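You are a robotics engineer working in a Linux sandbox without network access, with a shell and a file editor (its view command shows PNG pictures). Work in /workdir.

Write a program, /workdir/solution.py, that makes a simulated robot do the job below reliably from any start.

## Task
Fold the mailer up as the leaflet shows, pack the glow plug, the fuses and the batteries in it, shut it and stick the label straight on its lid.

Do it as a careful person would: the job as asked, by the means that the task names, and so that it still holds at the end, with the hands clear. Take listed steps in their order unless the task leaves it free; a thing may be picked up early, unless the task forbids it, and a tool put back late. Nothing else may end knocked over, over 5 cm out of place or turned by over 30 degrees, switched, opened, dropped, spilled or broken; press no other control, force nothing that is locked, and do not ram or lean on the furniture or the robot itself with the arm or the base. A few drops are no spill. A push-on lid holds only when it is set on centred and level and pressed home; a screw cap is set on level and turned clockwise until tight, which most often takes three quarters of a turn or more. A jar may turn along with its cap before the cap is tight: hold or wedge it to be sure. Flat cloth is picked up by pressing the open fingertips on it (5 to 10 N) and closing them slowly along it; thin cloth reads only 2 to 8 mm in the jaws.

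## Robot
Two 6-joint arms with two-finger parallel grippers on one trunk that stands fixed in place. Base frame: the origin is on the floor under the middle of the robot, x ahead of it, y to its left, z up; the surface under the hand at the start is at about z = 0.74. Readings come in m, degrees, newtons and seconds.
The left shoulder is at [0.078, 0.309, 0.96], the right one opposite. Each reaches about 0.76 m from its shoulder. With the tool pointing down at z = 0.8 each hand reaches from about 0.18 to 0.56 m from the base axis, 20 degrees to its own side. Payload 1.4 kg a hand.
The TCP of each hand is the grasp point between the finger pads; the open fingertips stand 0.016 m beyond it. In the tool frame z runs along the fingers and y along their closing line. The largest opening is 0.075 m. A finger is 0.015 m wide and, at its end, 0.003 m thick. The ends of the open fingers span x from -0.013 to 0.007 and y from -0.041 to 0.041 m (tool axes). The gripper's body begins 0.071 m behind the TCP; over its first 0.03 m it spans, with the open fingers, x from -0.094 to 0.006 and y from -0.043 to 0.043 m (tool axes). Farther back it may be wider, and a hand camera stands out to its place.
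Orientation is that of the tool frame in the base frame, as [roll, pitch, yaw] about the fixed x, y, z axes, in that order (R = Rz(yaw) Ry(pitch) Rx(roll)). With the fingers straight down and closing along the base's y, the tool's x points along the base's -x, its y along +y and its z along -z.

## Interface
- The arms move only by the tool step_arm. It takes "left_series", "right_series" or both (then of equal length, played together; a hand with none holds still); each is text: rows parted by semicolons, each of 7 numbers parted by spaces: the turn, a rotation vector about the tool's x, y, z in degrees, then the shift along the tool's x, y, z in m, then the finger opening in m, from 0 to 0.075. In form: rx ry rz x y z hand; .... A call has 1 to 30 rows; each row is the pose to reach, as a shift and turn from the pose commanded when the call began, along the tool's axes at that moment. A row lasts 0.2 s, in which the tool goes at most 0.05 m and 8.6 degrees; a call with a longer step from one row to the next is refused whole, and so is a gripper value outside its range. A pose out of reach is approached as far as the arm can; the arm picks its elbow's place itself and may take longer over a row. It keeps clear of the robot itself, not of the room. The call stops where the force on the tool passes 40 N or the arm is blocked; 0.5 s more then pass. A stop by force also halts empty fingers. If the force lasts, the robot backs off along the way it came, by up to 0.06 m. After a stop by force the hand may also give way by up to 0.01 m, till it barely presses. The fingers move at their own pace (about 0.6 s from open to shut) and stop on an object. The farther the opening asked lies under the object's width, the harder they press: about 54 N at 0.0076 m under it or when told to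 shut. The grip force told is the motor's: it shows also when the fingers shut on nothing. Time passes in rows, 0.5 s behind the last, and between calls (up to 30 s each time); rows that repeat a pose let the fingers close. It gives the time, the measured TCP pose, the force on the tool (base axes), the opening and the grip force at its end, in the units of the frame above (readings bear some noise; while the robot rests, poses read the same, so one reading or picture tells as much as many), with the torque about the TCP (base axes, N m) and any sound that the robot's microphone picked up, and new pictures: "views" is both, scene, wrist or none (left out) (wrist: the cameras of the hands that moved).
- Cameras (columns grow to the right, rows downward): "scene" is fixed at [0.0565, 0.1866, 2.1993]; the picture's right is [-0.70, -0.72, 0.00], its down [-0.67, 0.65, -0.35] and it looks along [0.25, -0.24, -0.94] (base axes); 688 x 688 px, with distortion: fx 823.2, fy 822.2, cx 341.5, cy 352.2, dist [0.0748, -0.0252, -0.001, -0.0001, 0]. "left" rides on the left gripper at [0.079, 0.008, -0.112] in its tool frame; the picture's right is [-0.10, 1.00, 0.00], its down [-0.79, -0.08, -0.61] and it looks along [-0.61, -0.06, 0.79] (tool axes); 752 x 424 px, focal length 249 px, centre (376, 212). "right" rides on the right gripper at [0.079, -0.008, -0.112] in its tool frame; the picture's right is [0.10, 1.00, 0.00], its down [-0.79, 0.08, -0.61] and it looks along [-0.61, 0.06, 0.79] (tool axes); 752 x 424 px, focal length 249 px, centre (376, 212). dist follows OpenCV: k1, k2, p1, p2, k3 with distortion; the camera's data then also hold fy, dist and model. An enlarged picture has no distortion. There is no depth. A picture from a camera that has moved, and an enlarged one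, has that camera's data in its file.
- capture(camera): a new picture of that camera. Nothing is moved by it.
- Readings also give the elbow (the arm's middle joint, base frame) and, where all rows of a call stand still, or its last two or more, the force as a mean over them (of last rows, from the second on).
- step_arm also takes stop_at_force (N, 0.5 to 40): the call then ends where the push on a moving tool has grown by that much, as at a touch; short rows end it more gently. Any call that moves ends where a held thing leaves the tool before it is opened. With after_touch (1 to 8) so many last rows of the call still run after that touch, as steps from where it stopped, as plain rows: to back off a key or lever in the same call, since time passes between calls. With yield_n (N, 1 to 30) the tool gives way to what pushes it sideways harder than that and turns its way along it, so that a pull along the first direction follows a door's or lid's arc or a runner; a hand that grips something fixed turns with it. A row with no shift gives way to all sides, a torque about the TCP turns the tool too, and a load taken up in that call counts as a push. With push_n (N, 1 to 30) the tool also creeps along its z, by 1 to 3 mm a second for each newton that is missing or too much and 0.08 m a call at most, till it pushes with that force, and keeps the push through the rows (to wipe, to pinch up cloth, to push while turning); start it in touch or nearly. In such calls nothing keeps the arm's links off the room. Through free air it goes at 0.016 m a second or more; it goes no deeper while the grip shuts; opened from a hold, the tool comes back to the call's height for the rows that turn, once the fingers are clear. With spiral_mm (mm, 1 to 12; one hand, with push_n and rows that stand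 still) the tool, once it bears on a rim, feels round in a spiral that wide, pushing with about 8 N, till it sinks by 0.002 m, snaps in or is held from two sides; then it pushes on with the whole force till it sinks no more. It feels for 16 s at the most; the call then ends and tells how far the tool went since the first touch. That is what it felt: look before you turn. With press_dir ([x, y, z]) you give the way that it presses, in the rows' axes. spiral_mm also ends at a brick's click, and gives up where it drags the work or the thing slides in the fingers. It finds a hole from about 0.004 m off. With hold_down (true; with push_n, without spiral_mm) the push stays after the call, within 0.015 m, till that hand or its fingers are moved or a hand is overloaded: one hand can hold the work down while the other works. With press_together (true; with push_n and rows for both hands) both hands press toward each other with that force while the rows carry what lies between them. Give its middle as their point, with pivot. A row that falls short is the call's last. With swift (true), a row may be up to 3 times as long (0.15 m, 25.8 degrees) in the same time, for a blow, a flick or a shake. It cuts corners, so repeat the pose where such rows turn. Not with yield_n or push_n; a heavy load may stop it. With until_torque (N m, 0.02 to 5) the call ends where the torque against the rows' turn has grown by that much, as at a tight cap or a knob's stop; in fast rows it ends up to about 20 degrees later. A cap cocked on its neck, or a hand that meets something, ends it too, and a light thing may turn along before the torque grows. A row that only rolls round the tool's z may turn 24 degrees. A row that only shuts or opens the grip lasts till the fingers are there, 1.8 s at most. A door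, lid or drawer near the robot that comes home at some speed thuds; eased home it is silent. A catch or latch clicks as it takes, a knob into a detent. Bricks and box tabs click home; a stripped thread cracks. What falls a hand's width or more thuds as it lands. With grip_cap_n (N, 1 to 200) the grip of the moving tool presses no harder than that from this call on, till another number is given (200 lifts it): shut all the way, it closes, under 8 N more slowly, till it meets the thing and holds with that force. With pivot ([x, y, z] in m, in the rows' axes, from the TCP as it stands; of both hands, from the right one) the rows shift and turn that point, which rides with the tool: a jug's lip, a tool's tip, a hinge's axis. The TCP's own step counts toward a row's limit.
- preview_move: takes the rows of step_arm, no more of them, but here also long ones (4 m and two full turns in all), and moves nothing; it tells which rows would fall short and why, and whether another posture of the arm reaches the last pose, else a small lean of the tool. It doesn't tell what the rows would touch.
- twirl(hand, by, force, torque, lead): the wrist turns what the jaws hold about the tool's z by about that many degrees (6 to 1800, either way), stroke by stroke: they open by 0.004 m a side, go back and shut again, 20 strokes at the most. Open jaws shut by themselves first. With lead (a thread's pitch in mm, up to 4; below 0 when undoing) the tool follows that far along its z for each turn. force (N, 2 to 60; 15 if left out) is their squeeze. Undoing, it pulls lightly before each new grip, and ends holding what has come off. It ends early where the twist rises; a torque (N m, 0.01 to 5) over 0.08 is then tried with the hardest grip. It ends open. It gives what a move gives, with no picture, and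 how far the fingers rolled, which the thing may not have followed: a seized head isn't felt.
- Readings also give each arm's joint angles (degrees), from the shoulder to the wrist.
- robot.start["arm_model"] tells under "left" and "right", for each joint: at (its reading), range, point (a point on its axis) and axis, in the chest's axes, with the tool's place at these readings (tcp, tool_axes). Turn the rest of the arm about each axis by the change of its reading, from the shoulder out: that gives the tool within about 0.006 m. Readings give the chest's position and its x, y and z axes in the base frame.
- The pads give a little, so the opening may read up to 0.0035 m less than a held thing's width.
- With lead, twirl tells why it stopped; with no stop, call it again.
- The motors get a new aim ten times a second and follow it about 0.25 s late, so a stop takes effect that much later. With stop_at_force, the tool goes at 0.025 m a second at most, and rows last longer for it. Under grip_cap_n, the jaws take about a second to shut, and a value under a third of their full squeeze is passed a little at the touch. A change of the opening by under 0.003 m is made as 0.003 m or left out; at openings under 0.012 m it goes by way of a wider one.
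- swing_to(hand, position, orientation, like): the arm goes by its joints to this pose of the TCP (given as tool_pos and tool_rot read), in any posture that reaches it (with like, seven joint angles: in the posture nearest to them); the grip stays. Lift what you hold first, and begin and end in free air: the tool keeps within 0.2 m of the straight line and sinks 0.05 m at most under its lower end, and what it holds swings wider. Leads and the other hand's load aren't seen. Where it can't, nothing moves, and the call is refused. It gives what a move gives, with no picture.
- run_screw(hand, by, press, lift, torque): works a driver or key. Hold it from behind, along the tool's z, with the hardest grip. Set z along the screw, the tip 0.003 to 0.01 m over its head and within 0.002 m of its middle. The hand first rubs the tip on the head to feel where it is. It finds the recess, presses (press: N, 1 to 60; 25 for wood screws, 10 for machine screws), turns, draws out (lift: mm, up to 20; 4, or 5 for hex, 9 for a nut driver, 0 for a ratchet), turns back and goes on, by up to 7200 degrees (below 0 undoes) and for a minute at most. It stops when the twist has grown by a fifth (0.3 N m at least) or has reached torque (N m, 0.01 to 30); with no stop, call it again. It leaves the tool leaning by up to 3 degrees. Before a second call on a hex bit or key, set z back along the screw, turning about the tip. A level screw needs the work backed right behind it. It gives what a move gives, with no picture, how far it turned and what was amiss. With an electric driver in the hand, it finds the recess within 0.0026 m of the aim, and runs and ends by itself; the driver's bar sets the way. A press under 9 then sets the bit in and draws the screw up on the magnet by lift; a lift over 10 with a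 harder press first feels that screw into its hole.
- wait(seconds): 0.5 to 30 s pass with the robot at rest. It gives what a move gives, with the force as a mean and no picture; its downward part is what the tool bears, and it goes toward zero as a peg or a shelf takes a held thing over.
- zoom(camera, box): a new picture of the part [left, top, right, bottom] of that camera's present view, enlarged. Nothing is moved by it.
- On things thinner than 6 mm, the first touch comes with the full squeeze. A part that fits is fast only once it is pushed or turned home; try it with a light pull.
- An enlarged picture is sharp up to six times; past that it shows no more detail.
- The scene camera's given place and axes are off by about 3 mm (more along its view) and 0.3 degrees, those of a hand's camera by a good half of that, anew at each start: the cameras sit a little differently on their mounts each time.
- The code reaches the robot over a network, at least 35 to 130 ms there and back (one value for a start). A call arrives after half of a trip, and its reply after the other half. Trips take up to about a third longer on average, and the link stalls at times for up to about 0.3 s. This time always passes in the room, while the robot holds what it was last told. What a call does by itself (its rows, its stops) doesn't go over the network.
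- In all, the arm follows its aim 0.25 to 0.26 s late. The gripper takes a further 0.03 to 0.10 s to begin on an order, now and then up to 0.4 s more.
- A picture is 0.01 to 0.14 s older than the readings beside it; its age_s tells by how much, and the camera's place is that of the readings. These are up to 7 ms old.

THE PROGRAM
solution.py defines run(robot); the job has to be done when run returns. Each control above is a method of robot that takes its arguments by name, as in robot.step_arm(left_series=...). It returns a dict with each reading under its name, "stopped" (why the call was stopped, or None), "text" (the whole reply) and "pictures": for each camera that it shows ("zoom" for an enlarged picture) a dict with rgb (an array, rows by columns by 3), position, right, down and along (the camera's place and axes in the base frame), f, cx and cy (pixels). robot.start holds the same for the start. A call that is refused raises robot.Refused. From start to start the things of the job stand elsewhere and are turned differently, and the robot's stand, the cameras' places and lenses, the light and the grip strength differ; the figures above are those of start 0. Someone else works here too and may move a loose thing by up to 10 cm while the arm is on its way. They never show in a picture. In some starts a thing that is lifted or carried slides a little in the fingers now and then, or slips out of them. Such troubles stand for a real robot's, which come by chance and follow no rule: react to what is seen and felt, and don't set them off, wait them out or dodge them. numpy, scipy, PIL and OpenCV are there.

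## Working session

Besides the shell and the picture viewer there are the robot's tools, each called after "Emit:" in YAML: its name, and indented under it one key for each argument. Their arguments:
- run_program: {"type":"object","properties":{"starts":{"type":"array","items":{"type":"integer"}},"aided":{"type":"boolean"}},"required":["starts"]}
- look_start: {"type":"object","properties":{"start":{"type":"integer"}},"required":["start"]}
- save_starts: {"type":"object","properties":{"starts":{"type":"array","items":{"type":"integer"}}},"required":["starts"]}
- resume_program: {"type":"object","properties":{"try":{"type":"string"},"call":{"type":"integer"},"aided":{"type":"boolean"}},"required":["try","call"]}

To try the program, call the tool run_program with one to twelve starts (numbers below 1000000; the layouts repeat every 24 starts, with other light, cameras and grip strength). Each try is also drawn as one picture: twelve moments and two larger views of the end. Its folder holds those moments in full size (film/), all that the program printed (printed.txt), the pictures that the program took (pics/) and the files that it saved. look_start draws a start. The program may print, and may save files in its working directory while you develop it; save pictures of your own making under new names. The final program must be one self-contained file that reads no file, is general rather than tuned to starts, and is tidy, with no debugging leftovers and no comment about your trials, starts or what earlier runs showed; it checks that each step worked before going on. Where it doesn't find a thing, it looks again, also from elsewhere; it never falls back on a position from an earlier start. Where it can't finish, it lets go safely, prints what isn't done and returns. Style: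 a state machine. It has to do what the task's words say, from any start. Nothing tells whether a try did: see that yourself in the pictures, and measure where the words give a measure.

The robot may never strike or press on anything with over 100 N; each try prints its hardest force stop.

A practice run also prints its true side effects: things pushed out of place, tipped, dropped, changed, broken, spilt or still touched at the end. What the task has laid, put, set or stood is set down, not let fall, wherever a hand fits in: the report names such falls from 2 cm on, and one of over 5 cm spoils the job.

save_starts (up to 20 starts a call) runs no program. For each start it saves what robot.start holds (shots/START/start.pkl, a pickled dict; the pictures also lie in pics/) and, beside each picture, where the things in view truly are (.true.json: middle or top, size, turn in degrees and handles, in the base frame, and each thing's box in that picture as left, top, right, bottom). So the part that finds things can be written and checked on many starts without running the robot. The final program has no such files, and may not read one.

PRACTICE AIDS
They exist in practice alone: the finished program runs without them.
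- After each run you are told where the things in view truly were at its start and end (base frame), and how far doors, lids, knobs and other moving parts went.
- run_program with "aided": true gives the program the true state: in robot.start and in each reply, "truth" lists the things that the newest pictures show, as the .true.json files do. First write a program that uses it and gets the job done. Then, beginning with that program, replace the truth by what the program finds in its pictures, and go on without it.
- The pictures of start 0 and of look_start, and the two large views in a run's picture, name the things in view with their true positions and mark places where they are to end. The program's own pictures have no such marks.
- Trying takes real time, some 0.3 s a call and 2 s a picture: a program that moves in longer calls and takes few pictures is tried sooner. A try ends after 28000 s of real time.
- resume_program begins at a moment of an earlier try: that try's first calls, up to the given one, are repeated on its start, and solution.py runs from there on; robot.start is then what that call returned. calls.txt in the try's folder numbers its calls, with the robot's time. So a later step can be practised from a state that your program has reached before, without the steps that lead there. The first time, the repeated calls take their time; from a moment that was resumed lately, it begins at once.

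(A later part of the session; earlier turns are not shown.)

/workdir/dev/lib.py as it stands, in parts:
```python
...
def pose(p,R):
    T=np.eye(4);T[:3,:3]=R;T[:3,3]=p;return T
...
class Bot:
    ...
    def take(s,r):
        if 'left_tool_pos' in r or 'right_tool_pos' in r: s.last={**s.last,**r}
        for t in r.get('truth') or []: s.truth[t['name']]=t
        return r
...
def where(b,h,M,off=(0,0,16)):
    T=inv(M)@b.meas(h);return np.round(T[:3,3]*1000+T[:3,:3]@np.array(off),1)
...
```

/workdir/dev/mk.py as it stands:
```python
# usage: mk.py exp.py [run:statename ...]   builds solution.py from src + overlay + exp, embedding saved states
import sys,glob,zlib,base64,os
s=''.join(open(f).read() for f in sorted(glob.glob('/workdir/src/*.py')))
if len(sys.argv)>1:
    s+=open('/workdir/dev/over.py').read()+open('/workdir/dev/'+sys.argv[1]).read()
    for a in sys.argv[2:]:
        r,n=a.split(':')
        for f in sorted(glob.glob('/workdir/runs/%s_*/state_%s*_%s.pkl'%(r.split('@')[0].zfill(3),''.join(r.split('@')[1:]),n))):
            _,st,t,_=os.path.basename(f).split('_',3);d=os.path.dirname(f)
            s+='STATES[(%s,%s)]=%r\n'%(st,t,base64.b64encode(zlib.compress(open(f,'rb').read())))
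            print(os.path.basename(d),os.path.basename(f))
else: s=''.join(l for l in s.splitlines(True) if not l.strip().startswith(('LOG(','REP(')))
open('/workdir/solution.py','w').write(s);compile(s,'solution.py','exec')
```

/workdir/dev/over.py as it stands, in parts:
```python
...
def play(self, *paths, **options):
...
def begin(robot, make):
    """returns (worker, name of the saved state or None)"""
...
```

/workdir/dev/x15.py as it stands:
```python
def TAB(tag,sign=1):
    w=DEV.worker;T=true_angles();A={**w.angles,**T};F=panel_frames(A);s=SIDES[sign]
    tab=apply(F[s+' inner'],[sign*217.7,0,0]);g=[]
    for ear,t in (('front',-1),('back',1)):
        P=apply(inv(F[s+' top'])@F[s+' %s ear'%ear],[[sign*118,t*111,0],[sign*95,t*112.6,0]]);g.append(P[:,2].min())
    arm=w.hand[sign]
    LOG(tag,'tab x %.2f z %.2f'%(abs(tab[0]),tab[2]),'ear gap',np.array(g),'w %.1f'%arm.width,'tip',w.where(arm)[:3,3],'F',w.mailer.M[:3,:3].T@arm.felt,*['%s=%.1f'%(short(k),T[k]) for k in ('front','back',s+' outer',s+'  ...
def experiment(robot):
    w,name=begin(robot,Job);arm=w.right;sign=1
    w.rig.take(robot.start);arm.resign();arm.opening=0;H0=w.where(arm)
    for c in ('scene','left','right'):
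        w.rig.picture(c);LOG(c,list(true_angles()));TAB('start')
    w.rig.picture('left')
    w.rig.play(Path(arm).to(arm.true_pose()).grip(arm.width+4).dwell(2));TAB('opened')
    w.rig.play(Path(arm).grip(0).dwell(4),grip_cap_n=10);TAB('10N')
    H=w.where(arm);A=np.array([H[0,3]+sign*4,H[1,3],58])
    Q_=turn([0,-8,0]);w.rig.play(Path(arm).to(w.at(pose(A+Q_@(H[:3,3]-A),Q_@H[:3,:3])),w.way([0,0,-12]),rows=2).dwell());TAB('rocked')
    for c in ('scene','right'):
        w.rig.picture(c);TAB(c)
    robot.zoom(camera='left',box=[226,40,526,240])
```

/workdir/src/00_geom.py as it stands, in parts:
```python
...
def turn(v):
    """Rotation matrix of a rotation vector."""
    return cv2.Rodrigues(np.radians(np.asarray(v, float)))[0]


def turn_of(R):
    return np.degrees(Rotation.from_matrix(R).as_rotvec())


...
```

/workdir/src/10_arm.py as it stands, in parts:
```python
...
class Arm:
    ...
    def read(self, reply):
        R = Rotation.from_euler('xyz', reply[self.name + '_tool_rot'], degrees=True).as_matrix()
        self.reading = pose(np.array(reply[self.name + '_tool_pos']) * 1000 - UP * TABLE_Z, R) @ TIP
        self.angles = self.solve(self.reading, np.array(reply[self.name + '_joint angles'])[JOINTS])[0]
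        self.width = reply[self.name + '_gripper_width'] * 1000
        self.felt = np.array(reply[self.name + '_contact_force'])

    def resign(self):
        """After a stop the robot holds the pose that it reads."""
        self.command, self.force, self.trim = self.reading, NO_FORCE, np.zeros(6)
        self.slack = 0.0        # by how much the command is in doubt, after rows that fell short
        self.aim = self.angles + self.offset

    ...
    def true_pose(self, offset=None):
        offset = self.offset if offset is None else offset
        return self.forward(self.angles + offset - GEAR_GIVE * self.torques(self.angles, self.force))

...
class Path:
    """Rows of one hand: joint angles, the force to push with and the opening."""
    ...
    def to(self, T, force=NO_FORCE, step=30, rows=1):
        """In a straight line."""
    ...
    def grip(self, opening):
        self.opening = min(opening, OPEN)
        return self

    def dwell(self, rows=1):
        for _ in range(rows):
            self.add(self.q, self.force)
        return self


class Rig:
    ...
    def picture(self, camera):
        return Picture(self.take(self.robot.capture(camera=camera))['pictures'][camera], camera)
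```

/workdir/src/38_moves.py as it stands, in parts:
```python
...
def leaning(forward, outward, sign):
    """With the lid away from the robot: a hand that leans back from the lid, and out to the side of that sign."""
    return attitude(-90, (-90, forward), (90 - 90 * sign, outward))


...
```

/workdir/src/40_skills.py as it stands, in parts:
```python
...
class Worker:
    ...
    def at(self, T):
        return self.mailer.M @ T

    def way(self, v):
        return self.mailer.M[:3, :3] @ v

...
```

```bash
cd /workdir && grep -v '!' runs/067_start55/log.txt | cut -c1-260; ls runs/067_start55/pics
```

```text
388.7 resumed (55, 3549) take_stock273
388.7 scene ['front', 'right front ear', 'right outer', 'right top', 'right inner', 'right wing', 'left front ear', 'left back ear', 'left outer', 'left wing']
388.7 start tab x 86.81 z 2.92 ear gap [ 3.2 -2.9] w 8.5 tip [85.4  7.5 28.4] F [ 4.9 -3.1  1.4] fr=91.5 Rou=90.4 Rto=61.3 Rin=118.3 clicks 0
388.7 left ['right front ear', 'right back ear', 'right outer', 'right top', 'right inner', 'right wing', 'left front ear', 'left back ear', 'left outer', 'left wing']
388.7 start tab x 86.81 z 2.92 ear gap [-0.9 -1.4] w 8.5 tip [85.4  7.5 28.4] F [ 4.9 -3.1  1.4] Rou=90.4 Rto=61.3 Rin=118.3 clicks 0
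388.7 right ['right front ear', 'right back ear', 'right outer', 'right top', 'right inner', 'right wing', 'left front ear', 'left back ear', 'left outer', 'left wing']
388.7 start tab x 86.81 z 2.92 ear gap [-0.9 -1.4] w 8.5 tip [85.4  7.5 28.4] F [ 4.9 -3.1  1.4] Rou=90.4 Rto=61.3 Rin=118.3 clicks 0
390.4 opened tab x 81.36 z 3.37 ear gap [-0.6 -1.1] w 12.8 tip [83.6  8.5 34. ] F [ 4.7 -2.3  0.7] Rou=89.9 Rto=60.4 Rin=113.9 clicks 0
392.7 10N tab x 86.77 z 2.85 ear gap [-0.9 -1.4] w 8.8 tip [85.2  8.7 33.9] F [ 4.  -2.5 -0.2] Rou=90.3 Rto=62.1 Rin=117.5 clicks 0
394.6 rocked tab x 86.84 z 2.78 ear gap [-1.  -1.5] w 13.4 tip [84.6  9.1 28.2] F [ 5.7 -1.9 13.1] Rou=90.4 Rto=62.7 Rin=117.0 clicks 0
394.6 scene tab x 86.84 z 2.78 ear gap [-1.  -1.5] w 13.4 tip [84.6  9.1 28.2] F [ 5.7 -1.9 13.1] Rou=90.4 Rto=62.7 Rin=117.0 clicks 0
394.6 right tab x 86.84 z 2.78 ear gap [-1.  -1.5] w 13.4 tip [84.6  9.1 28.2] F [ 5.7 -1.9 13.1] Rou=90.4 Rto=62.7 Rin=117.0 clicks 0
333_scene.json
333_scene.png
334_left.json
334_left.png
335_right.json
335_right.png
336_left.json
336_left.png
340_scene.json
340_scene.png
341_right.json
341_right.png
342_zoom.json
342_zoom.png
```

```bash
cd /workdir && python3 - <<'EOF'
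s=open('dev/x15.py').read()
s=s[:s.index('def experiment')]+'''def experiment(robot):
    w,name=begin(robot,Job);arm=w.right;sign=1
    w.rig.take(robot.start);arm.resign();arm.opening=0;H0=w.where(arm);w.rig.picture('left')
    def rock(P,z,D,Q,far=-21):
        H=w.where(arm);T=pose([H0[0,3]+2,H[1,3],z],leaning(31,0,sign))
        w.rig.play(Path(arm).to(arm.true_pose()).grip(arm.width+4).dwell().to(w.at(T),rows=2).dwell())
        w.rig.play(Path(arm).grip(0).dwell(4),grip_cap_n=P);TAB('P %d z %d D %d Q %d'%(P,z,D,Q))
        H=w.where(arm);A=np.array([H[0,3]+sign*4,H[1,3],58])
        for lean in range(-7,far-1,-7):
            Q_=turn([0,sign*lean,0])
            w.rig.play(Path(arm).to(w.at(pose(A+Q_@(H[:3,3]-A),Q_@H[:3,:3])),w.way([-sign*Q,0,-D]),rows=2).dwell())
            TAB('   lean %d (%.0f)'%(lean,sign*turn_of(w.where(arm)[:3,:3]@H[:3,:3].T)[1]))
            if w.rig.clicks: return True
        w.rig.play(Path(arm).to(w.at(H),rows=3));TAB('   back')
    for v in [(25,42,12,0),(40,42,12,0),(54,45,16,0)]:
        if rock(*v): break
'''
open('dev/x15.py','w').write(s)
EOF
python3 dev/mk.py x15.py 56@55:take_stock273
```

```text
056_start55 state_55_3549_take_stock273.pkl
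```

Emit:
resume_program:
  try: "056_start55"
  call: 288
  aided: true

```text
start 55: the program ran to its end; ended at 418 s after 20 calls; force stops 0; side effects: order mailer right side is still touched; order mailer right inner is still touched; order mailer left back ear is still touched; picture: runs/068_start55/film.png
truly, at the start (base frame, m): mailer middle [0.54, 0.047, 0.741], turned 91.0 degrees; glow plug middle [0.742, 0.394, 0.749], turned 34.0 degrees; mailer inside top [0.536, 0.047, 0.743], turned 91.0 degrees; fuses middle [0.532, 0.533, 0.748], turned -133.0 degrees; batteries middle [0.464, 0.328, 0.748], turned -53.0 degrees; label middle [0.489, -0.276, 0.815], turned -121.0 degrees; mailer tuck flap middle [0.291, 0.043, 0.741], turned to -0.0 degrees (shut 90.0, open 0.0); mailer left lid wing middle [0.372, -0.059, 0.741], turned to 0.0 degrees (shut 90.0, open 0.0); mailer lid middle [0.371, 0.045, 0.741], turned to -0.0 degrees (shut 90.0, open 0.0); mailer right lid wing middle [0.368, 0.148, 0.741], turned to 0.0 degrees (shut 90.0, open 0.0); mailer right back ear middle [0.454, 0.161, 0.741], turned to 0.0 degrees (shut 90.0, open 0.0); mailer left back ear middle [0.458, -0.069, 0.741], turned to 0.0 degrees (shut 90.0, open 0.0); mailer back wall middle [0.455, 0.046, 0.741], turned to -0.0 degrees (shut 90.0, open 0.0); mailer right inner wall middle [0.537, 0.234, 0.741], turned to 0.0 degrees (shut 90.0, open 0.0); mailer right wall top middle [0.538, 0.202, 0.741], turned to 0.0 degrees (shut 90.0, open 0.0); mailer right outer wall middle [0.538, 0.17, 0.741], turned to -0.0 degrees (shut 90.0, open 0.0)
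truly, at the end (base frame, m): mailer middle [0.409, 0.123, 0.746], turned -89.0 degrees; glow plug middle [0.742, 0.394, 0.749], turned 34.0 degrees; mailer inside top [0.413, 0.123, 0.748], turned -89.0 degrees; fuses middle [0.532, 0.533, 0.748], turned -133.0 degrees; batteries middle [0.531, 0.413, 0.748], turned -57.0 degrees; label middle [0.489, -0.276, 0.815], turned -121.0 degrees; mailer right outer wall middle [0.41, 0.031, 0.78], turned to 90.2 degrees (shut 90.0, open 0.0); mailer right inner wall middle [0.41, 0.038, 0.783], turned to 115.7 degrees (shut 90.0, open 0.0); mailer right front ear middle [0.379, 0.034, 0.778], turned to 89.7 degrees (shut 90.0, open 0.0); mailer right wall top middle [0.41, 0.036, 0.811], turned to 64.2 degrees (shut 90.0, open 0.0); mailer right back ear middle [0.444, 0.035, 0.781], turned to 89.8 degrees (shut 90.0, open 0.0); mailer left back ear middle [0.449, 0.233, 0.77], turned to 44.1 degrees (shut 90.0, open 0.0); mailer left front ear middle [0.376, 0.215, 0.769], turned to 87.2 degrees (shut 90.0, open 0.0); mailer left outer wall middle [0.407, 0.245, 0.741], turned to 3.0 degrees (shut 90.0, open 0.0); mailer left lid wing middle [0.474, 0.233, 0.854], turned to 0.0 degrees (shut 90.0, open 0.0); mailer left wall top middle [0.406, 0.278, 0.742], turned to 0.8 degrees (shut 90.0, open 0.0)
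truly, parts that move: mailer tuck flap turns from 90 (shut) to 0 (open) degrees: -0 at the start, -0 to -0 on the way, -0 at the end; mailer left lid wing turns from 90 (shut) to 0 (open) degrees: 0 at the start, 0 to 0 on the way, 0 at the end; mailer lid turns from 90 (shut) to 0 (open) degrees: -0 at the start, -0 to -0 on the way, -0 at the end; mailer right lid wing turns from 90 (shut) to 0 (open) degrees: 0 at the start, 0 to 0.2 on the way, 0.2 at the end; mailer right back ear turns from 90 (shut) to 0 (open) degrees: 0 at the start, 0 to 90 on the way, 89.8 at the end; mailer left back ear turns from 90 (shut) to 0 (open) degrees: 0 at the start, 0 to 83.6 on the way, 44.1 at the end; mailer back wall turns from 90 (shut) to 0 (open) degrees: -0 at the start, -0 to 85.7 on the way, 85.1 at the end; mailer right inner wall turns from 90 (shut) to 0 (open) degrees: 0 at the start, 0 to 119.1 on the way, 115.7 at the end
```

```bash
cd /workdir && grep -v '!' runs/068_start55/log.txt | sed 's/ear gap \[[^]]*\]//; s/  */ /g' | cut -c1-200
```

```text
388.7 resumed (55, 3549) take_stock273
392.3 P 25 z 42 D 12 Q 0 tab x 86.88 z 2.87 w 8.5 tip [86.3 9.2 33.6] F [-5.2 4.4 -0.6] Rou=90.4 Rto=61.8 Rin=117.9 clicks 0
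394.3 lean -7 (-5) tab x 86.86 z 2.38 w 11.6 tip [83.2 10.3 28.3] F [ 7.2 -4.5 11.6] Rou=90.4 Rto=66.4 Rin=113.5 clicks 0
395.5 lean -14 (-12) tab x 86.84 z 2.33 w 16.2 tip [85.2 10. 27.9] F [ 8.8 -3.1 12.5] Rou=90.4 Rto=66.8 Rin=113.1 clicks 0
397.2 lean -21 (-18) tab x 86.83 z 2.31 w 20.9 tip [87.1 9.7 27.8] F [ 7.9 -1.7 12.8] Rou=90.4 Rto=67.0 Rin=112.9 clicks 0
399.3 STOPPED stopped in row 4 (right hand): the held thing left the tool; the commanded pose is now the measured one
400.1 back tab x 86.85 z 3.01 w 8.8 tip [92.7 4.7 23.5] F [-3.4 2.6 -2. ] fr=91.5 Rou=90.4 Rto=60.5 Rin=119.1 clicks 0
403.9 P 40 z 42 D 12 Q 0 tab x 86.88 z 2.87 w 8.8 tip [94.3 -1.1 34. ] F [-1.9 2.1 -0.2] fr=91.0 Rou=90.3 Rto=61.9 Rin=117.8 clicks 0
405.3 lean -7 (-3) tab x 86.80 z 2.49 w 9.4 tip [86.4 -2.6 22.7] F [ 6.4 -2.8 8.1] fr=91.0 Rou=90.4 Rto=65.4 Rin=114.4 clicks 0
406.7 lean -14 (-6) tab x 86.86 z 2.38 w 9.7 tip [74.7 -1.3 30. ] F [ 8.7 -4.1 10.6] fr=91.0 Rou=90.5 Rto=66.3 Rin=113.6 clicks 0
408.0 lean -21 (-8) tab x 86.93 z 2.30 w 9.9 tip [58.8 2.7 35.1] F [ 8.3 -3.8 12. ] fr=91.1 ba=85.7 Rou=90.5 Rto=67.0 Rin=113.0 clicks 0
409.4 back tab x 86.85 z 2.81 w 8.5 tip [101.9 -2.7 28.3] F [-4.2 2. -0.4] fr=91.0 Rou=90.3 Rto=62.5 Rin=117.2 clicks 0
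412.7 P 54 z 45 D 16 Q 0 tab x 86.84 z 2.58 w 8.7 tip [ 97.3 -10.5 34.2] F [-3.2 4. -2.6] fr=90.9 Rou=90.2 Rto=64.7 Rin=115.1 clicks 0
414.3 lean -7 (-1) tab x 86.81 z 2.27 w 9.2 tip [81.7 -8.9 20. ] F [ 4.9 -2.2 10.2] fr=91.0 Rou=90.4 Rto=67.4 Rin=112.5 clicks 0
415.6 lean -14 (-2) tab x 86.88 z 2.16 w 9.5 tip [65.1 -6. 23.7] F [ 7.3 -3.3 11.6] fr=91.0 Rou=90.5 Rto=68.3 Rin=111.7 clicks 0
416.8 lean -21 (-5) tab x 86.84 z 2.07 w 9.9 tip [52. -3.2 29.2] F [ 6.9 -2.5 12.9] fr=91.1 ba=85.1 Rou=90.5 Rto=69.1 Rin=110.9 clicks 0
418.4 back tab x 86.87 z 2.64 w 8.3 tip [101.3 -10.7 28.9] F [-5.2 3.2 -1. ] fr=91.0 Rou=90.2 Rto=64.2 Rin=115.6 clicks 0
```

```bash
cd /workdir; wc -l src/*.py; cat src/00_geom.py src/10_arm.py
```

```text
   122 src/00_geom.py
   276 src/10_arm.py
    99 src/20_model.py
   315 src/30_vision.py
   131 src/35_things.py
   327 src/38_moves.py
   462 src/40_skills.py
   232 src/45_goods.py
   148 src/50_plan.py
   319 src/60_job.py
  2431 total
"""Folds a roll-end mailer, packs three cartons in it, shuts it and labels it.

Lengths are in millimetres, angles in degrees and forces in newtons; heights count from the table top.
The mailer's frame has its origin under the middle of the base, +y towards the lid and +x to the right.
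A hand's pose is that of the middle of its fingertips, with the tool's axes.
"""
import re
from collections import Counter
from itertools import product, takewhile

import cv2
import numpy as np
from scipy.ndimage import map_coordinates
from scipy.spatial import cKDTree
from scipy.spatial.transform import Rotation

TABLE_Z = 740.0
UP = np.array([0.0, 0.0, 1.0])
HANDS = ('left', 'right')


class Trouble(Exception):
    """A step did not go as it should."""


# ---------------------------------------------------------------- geometry

def sin(a):
    return np.sin(np.radians(a))


def cos(a):
    return np.cos(np.radians(a))


def wrap(a, period=360):
    return (a + period / 2) % period - period / 2


def unit(v):
    return np.asarray(v, float) / np.linalg.norm(v)


def heading(a):
    return np.array([cos(a), sin(a), 0.0])


def bearing(v):
    return np.degrees(np.arctan2(v[1], v[0]))


def turn(v):
    """Rotation matrix of a rotation vector."""
    return cv2.Rodrigues(np.radians(np.asarray(v, float)))[0]


def turn_of(R):
    return np.degrees(Rotation.from_matrix(R).as_rotvec())


def pose(p=(0, 0, 0), R=None):
    T = np.eye(4)
    T[:3, 3] = p
    if R is not None:
        T[:3, :3] = R
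    return T


def flat_pose(x, y, yaw):
    return pose([x, y, 0], turn(UP * yaw))


def inv(T):
    return pose(-T[:3, :3].T @ T[:3, 3], T[:3, :3].T)


def apply(T, X):
    return np.asarray(X, float) @ T[:3, :3].T + T[:3, 3]


def shifted(T, v):
    return pose(T[:3, 3] + v, T[:3, :3])


def blend(A, B, t):
    return pose(A[:3, 3] + (B[:3, 3] - A[:3, 3]) * t, A[:3, :3] @ turn(turn_of(A[:3, :3].T @ B[:3, :3]) * t))


def gap(A, B):
    """Distance and angle between two poses."""
    return np.linalg.norm(A[:3, 3] - B[:3, 3]), np.linalg.norm(turn_of(A[:3, :3].T @ B[:3, :3]))


def rigid(axes):
    u, _, v = np.linalg.svd(np.array(axes, float).T)
    return u @ v


def attitude(camera, *leans):
    """Fingers down and the camera at a bearing; then the hand's top leans, by (bearing, angle) in turn."""
    R = np.column_stack([heading(camera), heading(camera - 90), -UP])
    for towards, angle in leans:
        R = turn(heading(towards + 90) * angle) @ R
    return R


def rectangle(x0, x1, y0, y1):
    return np.array([(x0, y0), (x1, y0), (x1, y1), (x0, y1)], float)


def outside(outline, X):
    """How far points lie outside a convex, anticlockwise outline (negative: inside)."""
    edge = np.roll(outline, -1, 0) - outline
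    normal = np.c_[edge[:, 1], -edge[:, 0]] / np.linalg.norm(edge, axis=1)[:, None]
    return (X[..., :2] @ normal.T - (outline * normal).sum(1)).max(-1)


def slope(f, x, h=0.05):
    """Jacobian by differences."""
    y = f(x)
    return np.array([(f(x + h * e) - y) / h for e in np.eye(len(x))]).T


# ---------------------------------------------------------------- arms

JOINTS = [0, 1, 3, 4, 5, 6]
TIP = pose([1, 0, 16])                                            # the fingertips, seen from the TCP
SERVO_GIVE = np.degrees(1 / np.array([80, 80, 80, 13, 13, 10.0]))   # degrees per N m
GEAR_GIVE = np.array([0.08, 0.065, 0.065, 0.2, 0.2, 0.2])         # the part that the readings miss
FRICTION = np.array([0.45, 1.1, 0.85, 0.65, 0.65, 0.65])          # how far a joint trails its command
SAG = np.array([0, -0.14, -0.03, 0, 0, 0])
NO_FORCE = np.zeros(3)
OPEN = 75


def finger_points(opening=0.0):
    """Points on the two fingers, in the hand's frame."""
    points = []
    for z in np.arange(0, -72, -1.5):
        back = np.interp(z, [-71, -51, 0], [-96, -56, -6])
        thick = np.interp(z, [-76, -26, -16, 0], [25, 8, 6, 3])
        points += [(x, s * (opening / 2 + t), z) for x in np.linspace(back, 6, 5) for t in (0, thick) for s in (1, -1)]
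    return np.array(points)


SHUT_FINGERS = finger_points()
HAND_POINTS = np.vstack([
    SHUT_FINGERS[::7],
    [(x, y, z) for x in np.linspace(-95, 5, 8) for y in np.linspace(-46, 46, 7) for z in (-87, -106)],      # body
    [(30 * cos(a) - 45, 30 * sin(a), -z) for a in range(0, 360, 45) for z in range(120, 241, 20)],         # motor
    [(x, y, z) for x in range(0, 101, 20) for y in (-22, 0, 22) for z in (-124, -150)]])                   # camera
UPPER_POINTS = HAND_POINTS[HAND_POINTS[:, 2] < -30]
WRIST = np.array([-45, 0, -185])
WRIST_POINTS = np.array([(x, 32 * cos(a), 32 * sin(a)) for a in range(0, 360, 30) for x in (40, 56, 72, 88)])


def standing(R, x, y, z=0.0, opening=0.0):
    """The pose in which the lowest point of the fingers is at height z."""
    return pose([x, y, z - (finger_points(opening)[:20] @ R[2]).min()], R)


class Arm:
    """Kinematics of one arm, what it was last told, and where it truly is."""

    def __init__(self, name, start):
        model = start['arm_model'][name]
        chest = np.array(start['chest position']) * 1000 - UP * TABLE_Z
        self.name = name
        self.side = 1 if name == 'left' else -1
        self.zero = np.array(model['at'])[JOINTS]
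        self.low, self.high = np.array(model['range'])[JOINTS].T
        self.low[2] = max(self.low[2], 22)      # the robot never quite stretches its elbow
        self.points = np.array(model['point'])[JOINTS] * 1000 + chest
        self.axes = np.array([unit(a) for a in np.array(model['axis'])[JOINTS]])
        self.end = pose(np.array(model['tcp']) * 1000 + chest, rigid(model['tool_axes'])) @ TIP
        self.offset = np.zeros(6)       # true joint angles less their readings
        self.trim = np.zeros(6)         # added to the command to take out what is left of the friction
        self.sense = np.zeros(6)        # the way each joint last moved
        self.force = NO_FORCE
        self.shape = HAND_POINTS        # with those of what it carries
        self.read(start)
        self.opening = min(self.width, OPEN)
        self.resign()

    def read(self, reply):
        R = Rotation.from_euler('xyz', reply[self.name + '_tool_rot'], degrees=True).as_matrix()
        self.reading = pose(np.array(reply[self.name + '_tool_pos']) * 1000 - UP * TABLE_Z, R) @ TIP
        self.angles = self.solve(self.reading, np.array(reply[self.name + '_joint angles'])[JOINTS])[0]
        self.width = reply[self.name + '_gripper_width'] * 1000
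        self.felt = np.array(reply[self.name + '_contact_force'])

    def resign(self):
        """After a stop the robot holds the pose that it reads."""
        self.command, self.force, self.trim = self.reading, NO_FORCE, np.zeros(6)
        self.slack = 0.0        # by how much the command is in doubt, after rows that fell short
        self.aim = self.angles + self.offset

    def forward(self, q, jacobian=False):
        T, points, axes = np.eye(4), [], []
        for point, axis, angle in zip(self.points, self.axes, q - self.zero):
            points.append(apply(T, point))
            axes.append(T[:3, :3] @ axis)
            R = turn(axis * angle)
            T = T @ pose(point - R @ point, R)
        T = T @ self.end
        if not jacobian:
            return T
        return T, np.vstack([np.radians(np.cross(axes, T[:3, 3] - points).T), np.transpose(axes)])

    def solve(self, T, q):
        """Joint angles for a pose, from a guess, and by how much they miss it."""
        weight = np.array([1, 1, 1, 3, 3, 3.0])
        for _ in range(40):
            F, J = self.forward(q, True)
            error = np.r_[T[:3, 3] - F[:3, 3], turn_of(T[:3, :3] @ F[:3, :3].T)] * weight
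            if np.abs(error).max() < 0.02:
                break
            J = J * weight[:, None]
            step = J.T @ np.linalg.solve(J @ J.T + 0.03 * np.eye(6), error)
            last, q = q, np.clip(q + step * min(1, 25 / np.abs(step).max()), self.low, self.high)
            if np.abs(q - last).max() < 1e-3:
                break
        return q, np.linalg.norm(error)

    def posture(self, T):
        """Joint angles for a pose anywhere, or None if it is out of reach."""
        swing = bearing(T[:3, 3] - self.points[0])
        roll = wrap(swing + 180 - bearing(T[:3, 0]))
        q, miss = self.solve(T, np.array([-self.side * swing, 45, 75, 50, 90, -self.side * np.clip(roll, -110, 110)]))
        return q if miss < 1 and (q > self.low + 2).all() and (q < self.high - 2).all() else None

    def body(self, T, shape=None):
        """Points on the hand in a pose, and on the motor that stands out from its wrist, away from the shoulder."""
        wrist = apply(T, WRIST)
        across = heading(bearing(wrist - self.points[0]) + 90)
        out = unit(np.cross(T[:3, 2], across))
        motor = wrist + WRIST_POINTS @ [out, across, np.cross(out, across)]
        return np.vstack([apply(T, self.shape if shape is None else shape), motor])

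    def torques(self, q, force):
        return np.degrees(self.forward(q, True)[1][:3].T @ force) / 1000

    def true_pose(self, offset=None):
        offset = self.offset if offset is None else offset
        return self.forward(self.angles + offset - GEAR_GIVE * self.torques(self.angles, self.force))

    def order(self, q, force):
        """The pose to command so that the joints come to q while the fingertips push with this force."""
        self.sense = np.clip(self.sense + (q - self.aim) / 0.05, -1, 1)
        self.trim = self.trim * np.exp(-np.abs(q - self.aim).max() / 20)
        self.aim, self.force = q, force
        lead = FRICTION * self.sense + SAG + self.trim + (SERVO_GIVE + GEAR_GIVE) * self.torques(q, force)
        return self.forward(np.clip(q - self.offset + lead, self.low, self.high))


class Path:
    """Rows of one hand: joint angles, the force to push with and the opening."""

    def __init__(self, arm):
        self.arm, self.rows = arm, []
        self.q, self.force, self.opening = arm.aim, arm.force, arm.opening

    @property
    def pose(self):
        return self.arm.forward(self.q)

    def add(self, q, force):
        self.q, self.force = q, force
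        self.rows.append((q, force, self.opening))

    def to(self, T, force=NO_FORCE, step=30, rows=1):
        """In a straight line."""
        A, before = self.pose, self.force
        distance, angle = gap(A, T)
        n = int(max(rows, np.ceil(distance / step), np.ceil(angle / 7)))
        for t in np.arange(1, n + 1) / n:
            q, miss = self.arm.solve(blend(A, T, t), self.q)
            if miss > 12:
                raise Trouble('the %s hand cannot reach its place' % self.arm.name)
            self.add(q, before + (force - before) * t)
        return self

    def by(self, v, **options):
        return self.to(shifted(self.pose, v), **options)

    def swing(self, T):
        """By the joints, through free air."""
        start, goal = self.q, self.arm.posture(T)
        if goal is None:
            raise Trouble('the %s hand cannot reach its place' % self.arm.name)
        distance, angle = gap(self.pose, T)
        n = int(max(1, np.ceil(distance / 38), np.ceil(angle / 7), np.ceil(np.abs(goal - start).max() / 9)))
        for t in np.arange(1, n + 1) / n:
            self.add(start + (goal - start) * t, NO_FORCE)
        return self

    def grip(self, opening):
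        self.opening = min(opening, OPEN)
        return self

    def dwell(self, rows=1):
        for _ in range(rows):
            self.add(self.q, self.force)
        return self


class Rig:
    """The robot: plays paths and takes pictures."""

    def __init__(self, robot):
        self.robot = robot
        self.arms = {name: Arm(name, robot.start) for name in HANDS}
        self.clicks = 0

    def take(self, reply):
        for arm in self.arms.values():
            if arm.name + '_tool_pos' in reply:
                arm.read(reply)
        self.clicks += str(reply.get('heard')).count('click')
        return reply

    def play(self, *paths, loaded=False, **options):
        """Plays the paths together. Raises Trouble if the robot stops on the way or, when loaded, loses its load."""
        n = max(len(p.rows) for p in paths)
        arms = [p.dwell(n - len(p.rows)).arm for p in paths]
        rows = [[(p.arm.order(*p.rows[i][:2]), p.rows[i][2]) for p in paths] for i in range(n)]
        while rows:
            rows = self.short_steps(arms, rows)
            series = {arm.name + '_series': '; '.join(self.row_text(arm, *row[k]) for row in rows[:30])
                      for k, arm in enumerate(arms)}
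            reply = self.take(self.robot.step_arm(**series, **options))
            stopped, played = reply['stopped'], min(len(rows), 30, *[self.reached(arm, reply) for arm in arms])
            for arm, (T, opening) in zip(arms, rows[played - 1]):
                arm.command, arm.opening = T, opening
            if stopped and 'left the tool' in stopped and not loaded:
                played = min(int(re.search(r'\d+', stopped).group()), len(rows) - 1)
                for arm in arms:
                    arm.command = arm.reading
            elif stopped:
                for arm in arms:
                    arm.resign()
                raise Trouble(stopped)
            rows = rows[played:]
            if rows and played < 30 and max(arm.slack for arm in arms) > 25:
                raise Trouble('a hand cannot follow its way')

    def reached(self, arm, reply):
        """The row at which a call has ended if an arm fell short there. Notes by how much it did."""
        for key, note in reply.items():
            if 'out of reach' in key and not any(name in key for name in HANDS if name != arm.name):
                short = re.search(r'short by ([\d.]+) m', note)
                arm.slack += 1 + 1000 * float(short.group(1)) if short else 10
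                return int(re.search(r'\d+', note).group())
        return 30

    @staticmethod
    def short_steps(arms, rows):
        """The same rows, with more between those that lie too far apart."""
        steps, last = [], [arm.command for arm in arms]
        for row in rows:
            parts = max(int(max(d / 44, a / 8)) + 1 for d, a in map(gap, last, [T for T, _ in row]))
            for t in np.arange(1, parts + 1) / parts:
                steps.append([(blend(A, B, t), opening) for A, (B, opening) in zip(last, row)])
            last = [T for T, _ in row]
        return steps

    @staticmethod
    def row_text(arm, T, opening):
        D = TIP @ inv(arm.command) @ T @ inv(TIP)
        return ' '.join('%.5f' % v for v in np.r_[turn_of(D[:3, :3]), D[:3, 3] / 1000, opening / 1000])

    def swing_to(self, arm, q):
        """Moves an arm to joint angles by the robot's own means, after which its command is known."""
        tool = arm.forward(q) @ inv(TIP)
        self.take(self.robot.swing_to(
            hand=arm.name, position=((tool[:3, 3] + UP * TABLE_Z) / 1000).tolist(),
            orientation=Rotation.from_matrix(tool[:3, :3]).as_euler('xyz', degrees=True).tolist(), like=np.insert(q, 2, 0).tolist()))
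        arm.resign()
        arm.command = tool @ TIP

    def settle(self, arm, T, within=1.5, tries=3):
        """Brings a free hand that is near a pose onto it."""
        for _ in range(tries):
            if gap(arm.true_pose(), T)[0] <= within:
                break
            goal = arm.solve(T, arm.aim)[0]
            lag = arm.aim - (arm.angles + arm.offset)
            arm.trim = np.clip(arm.trim + 0.8 * lag, -1.5, 1.5)
            path = Path(arm)
            path.add(goal, NO_FORCE)
            self.play(path)

    def wait(self, seconds):
        self.take(self.robot.wait(seconds=seconds))

    def picture(self, camera):
        return Picture(self.take(self.robot.capture(camera=camera))['pictures'][camera], camera)
```

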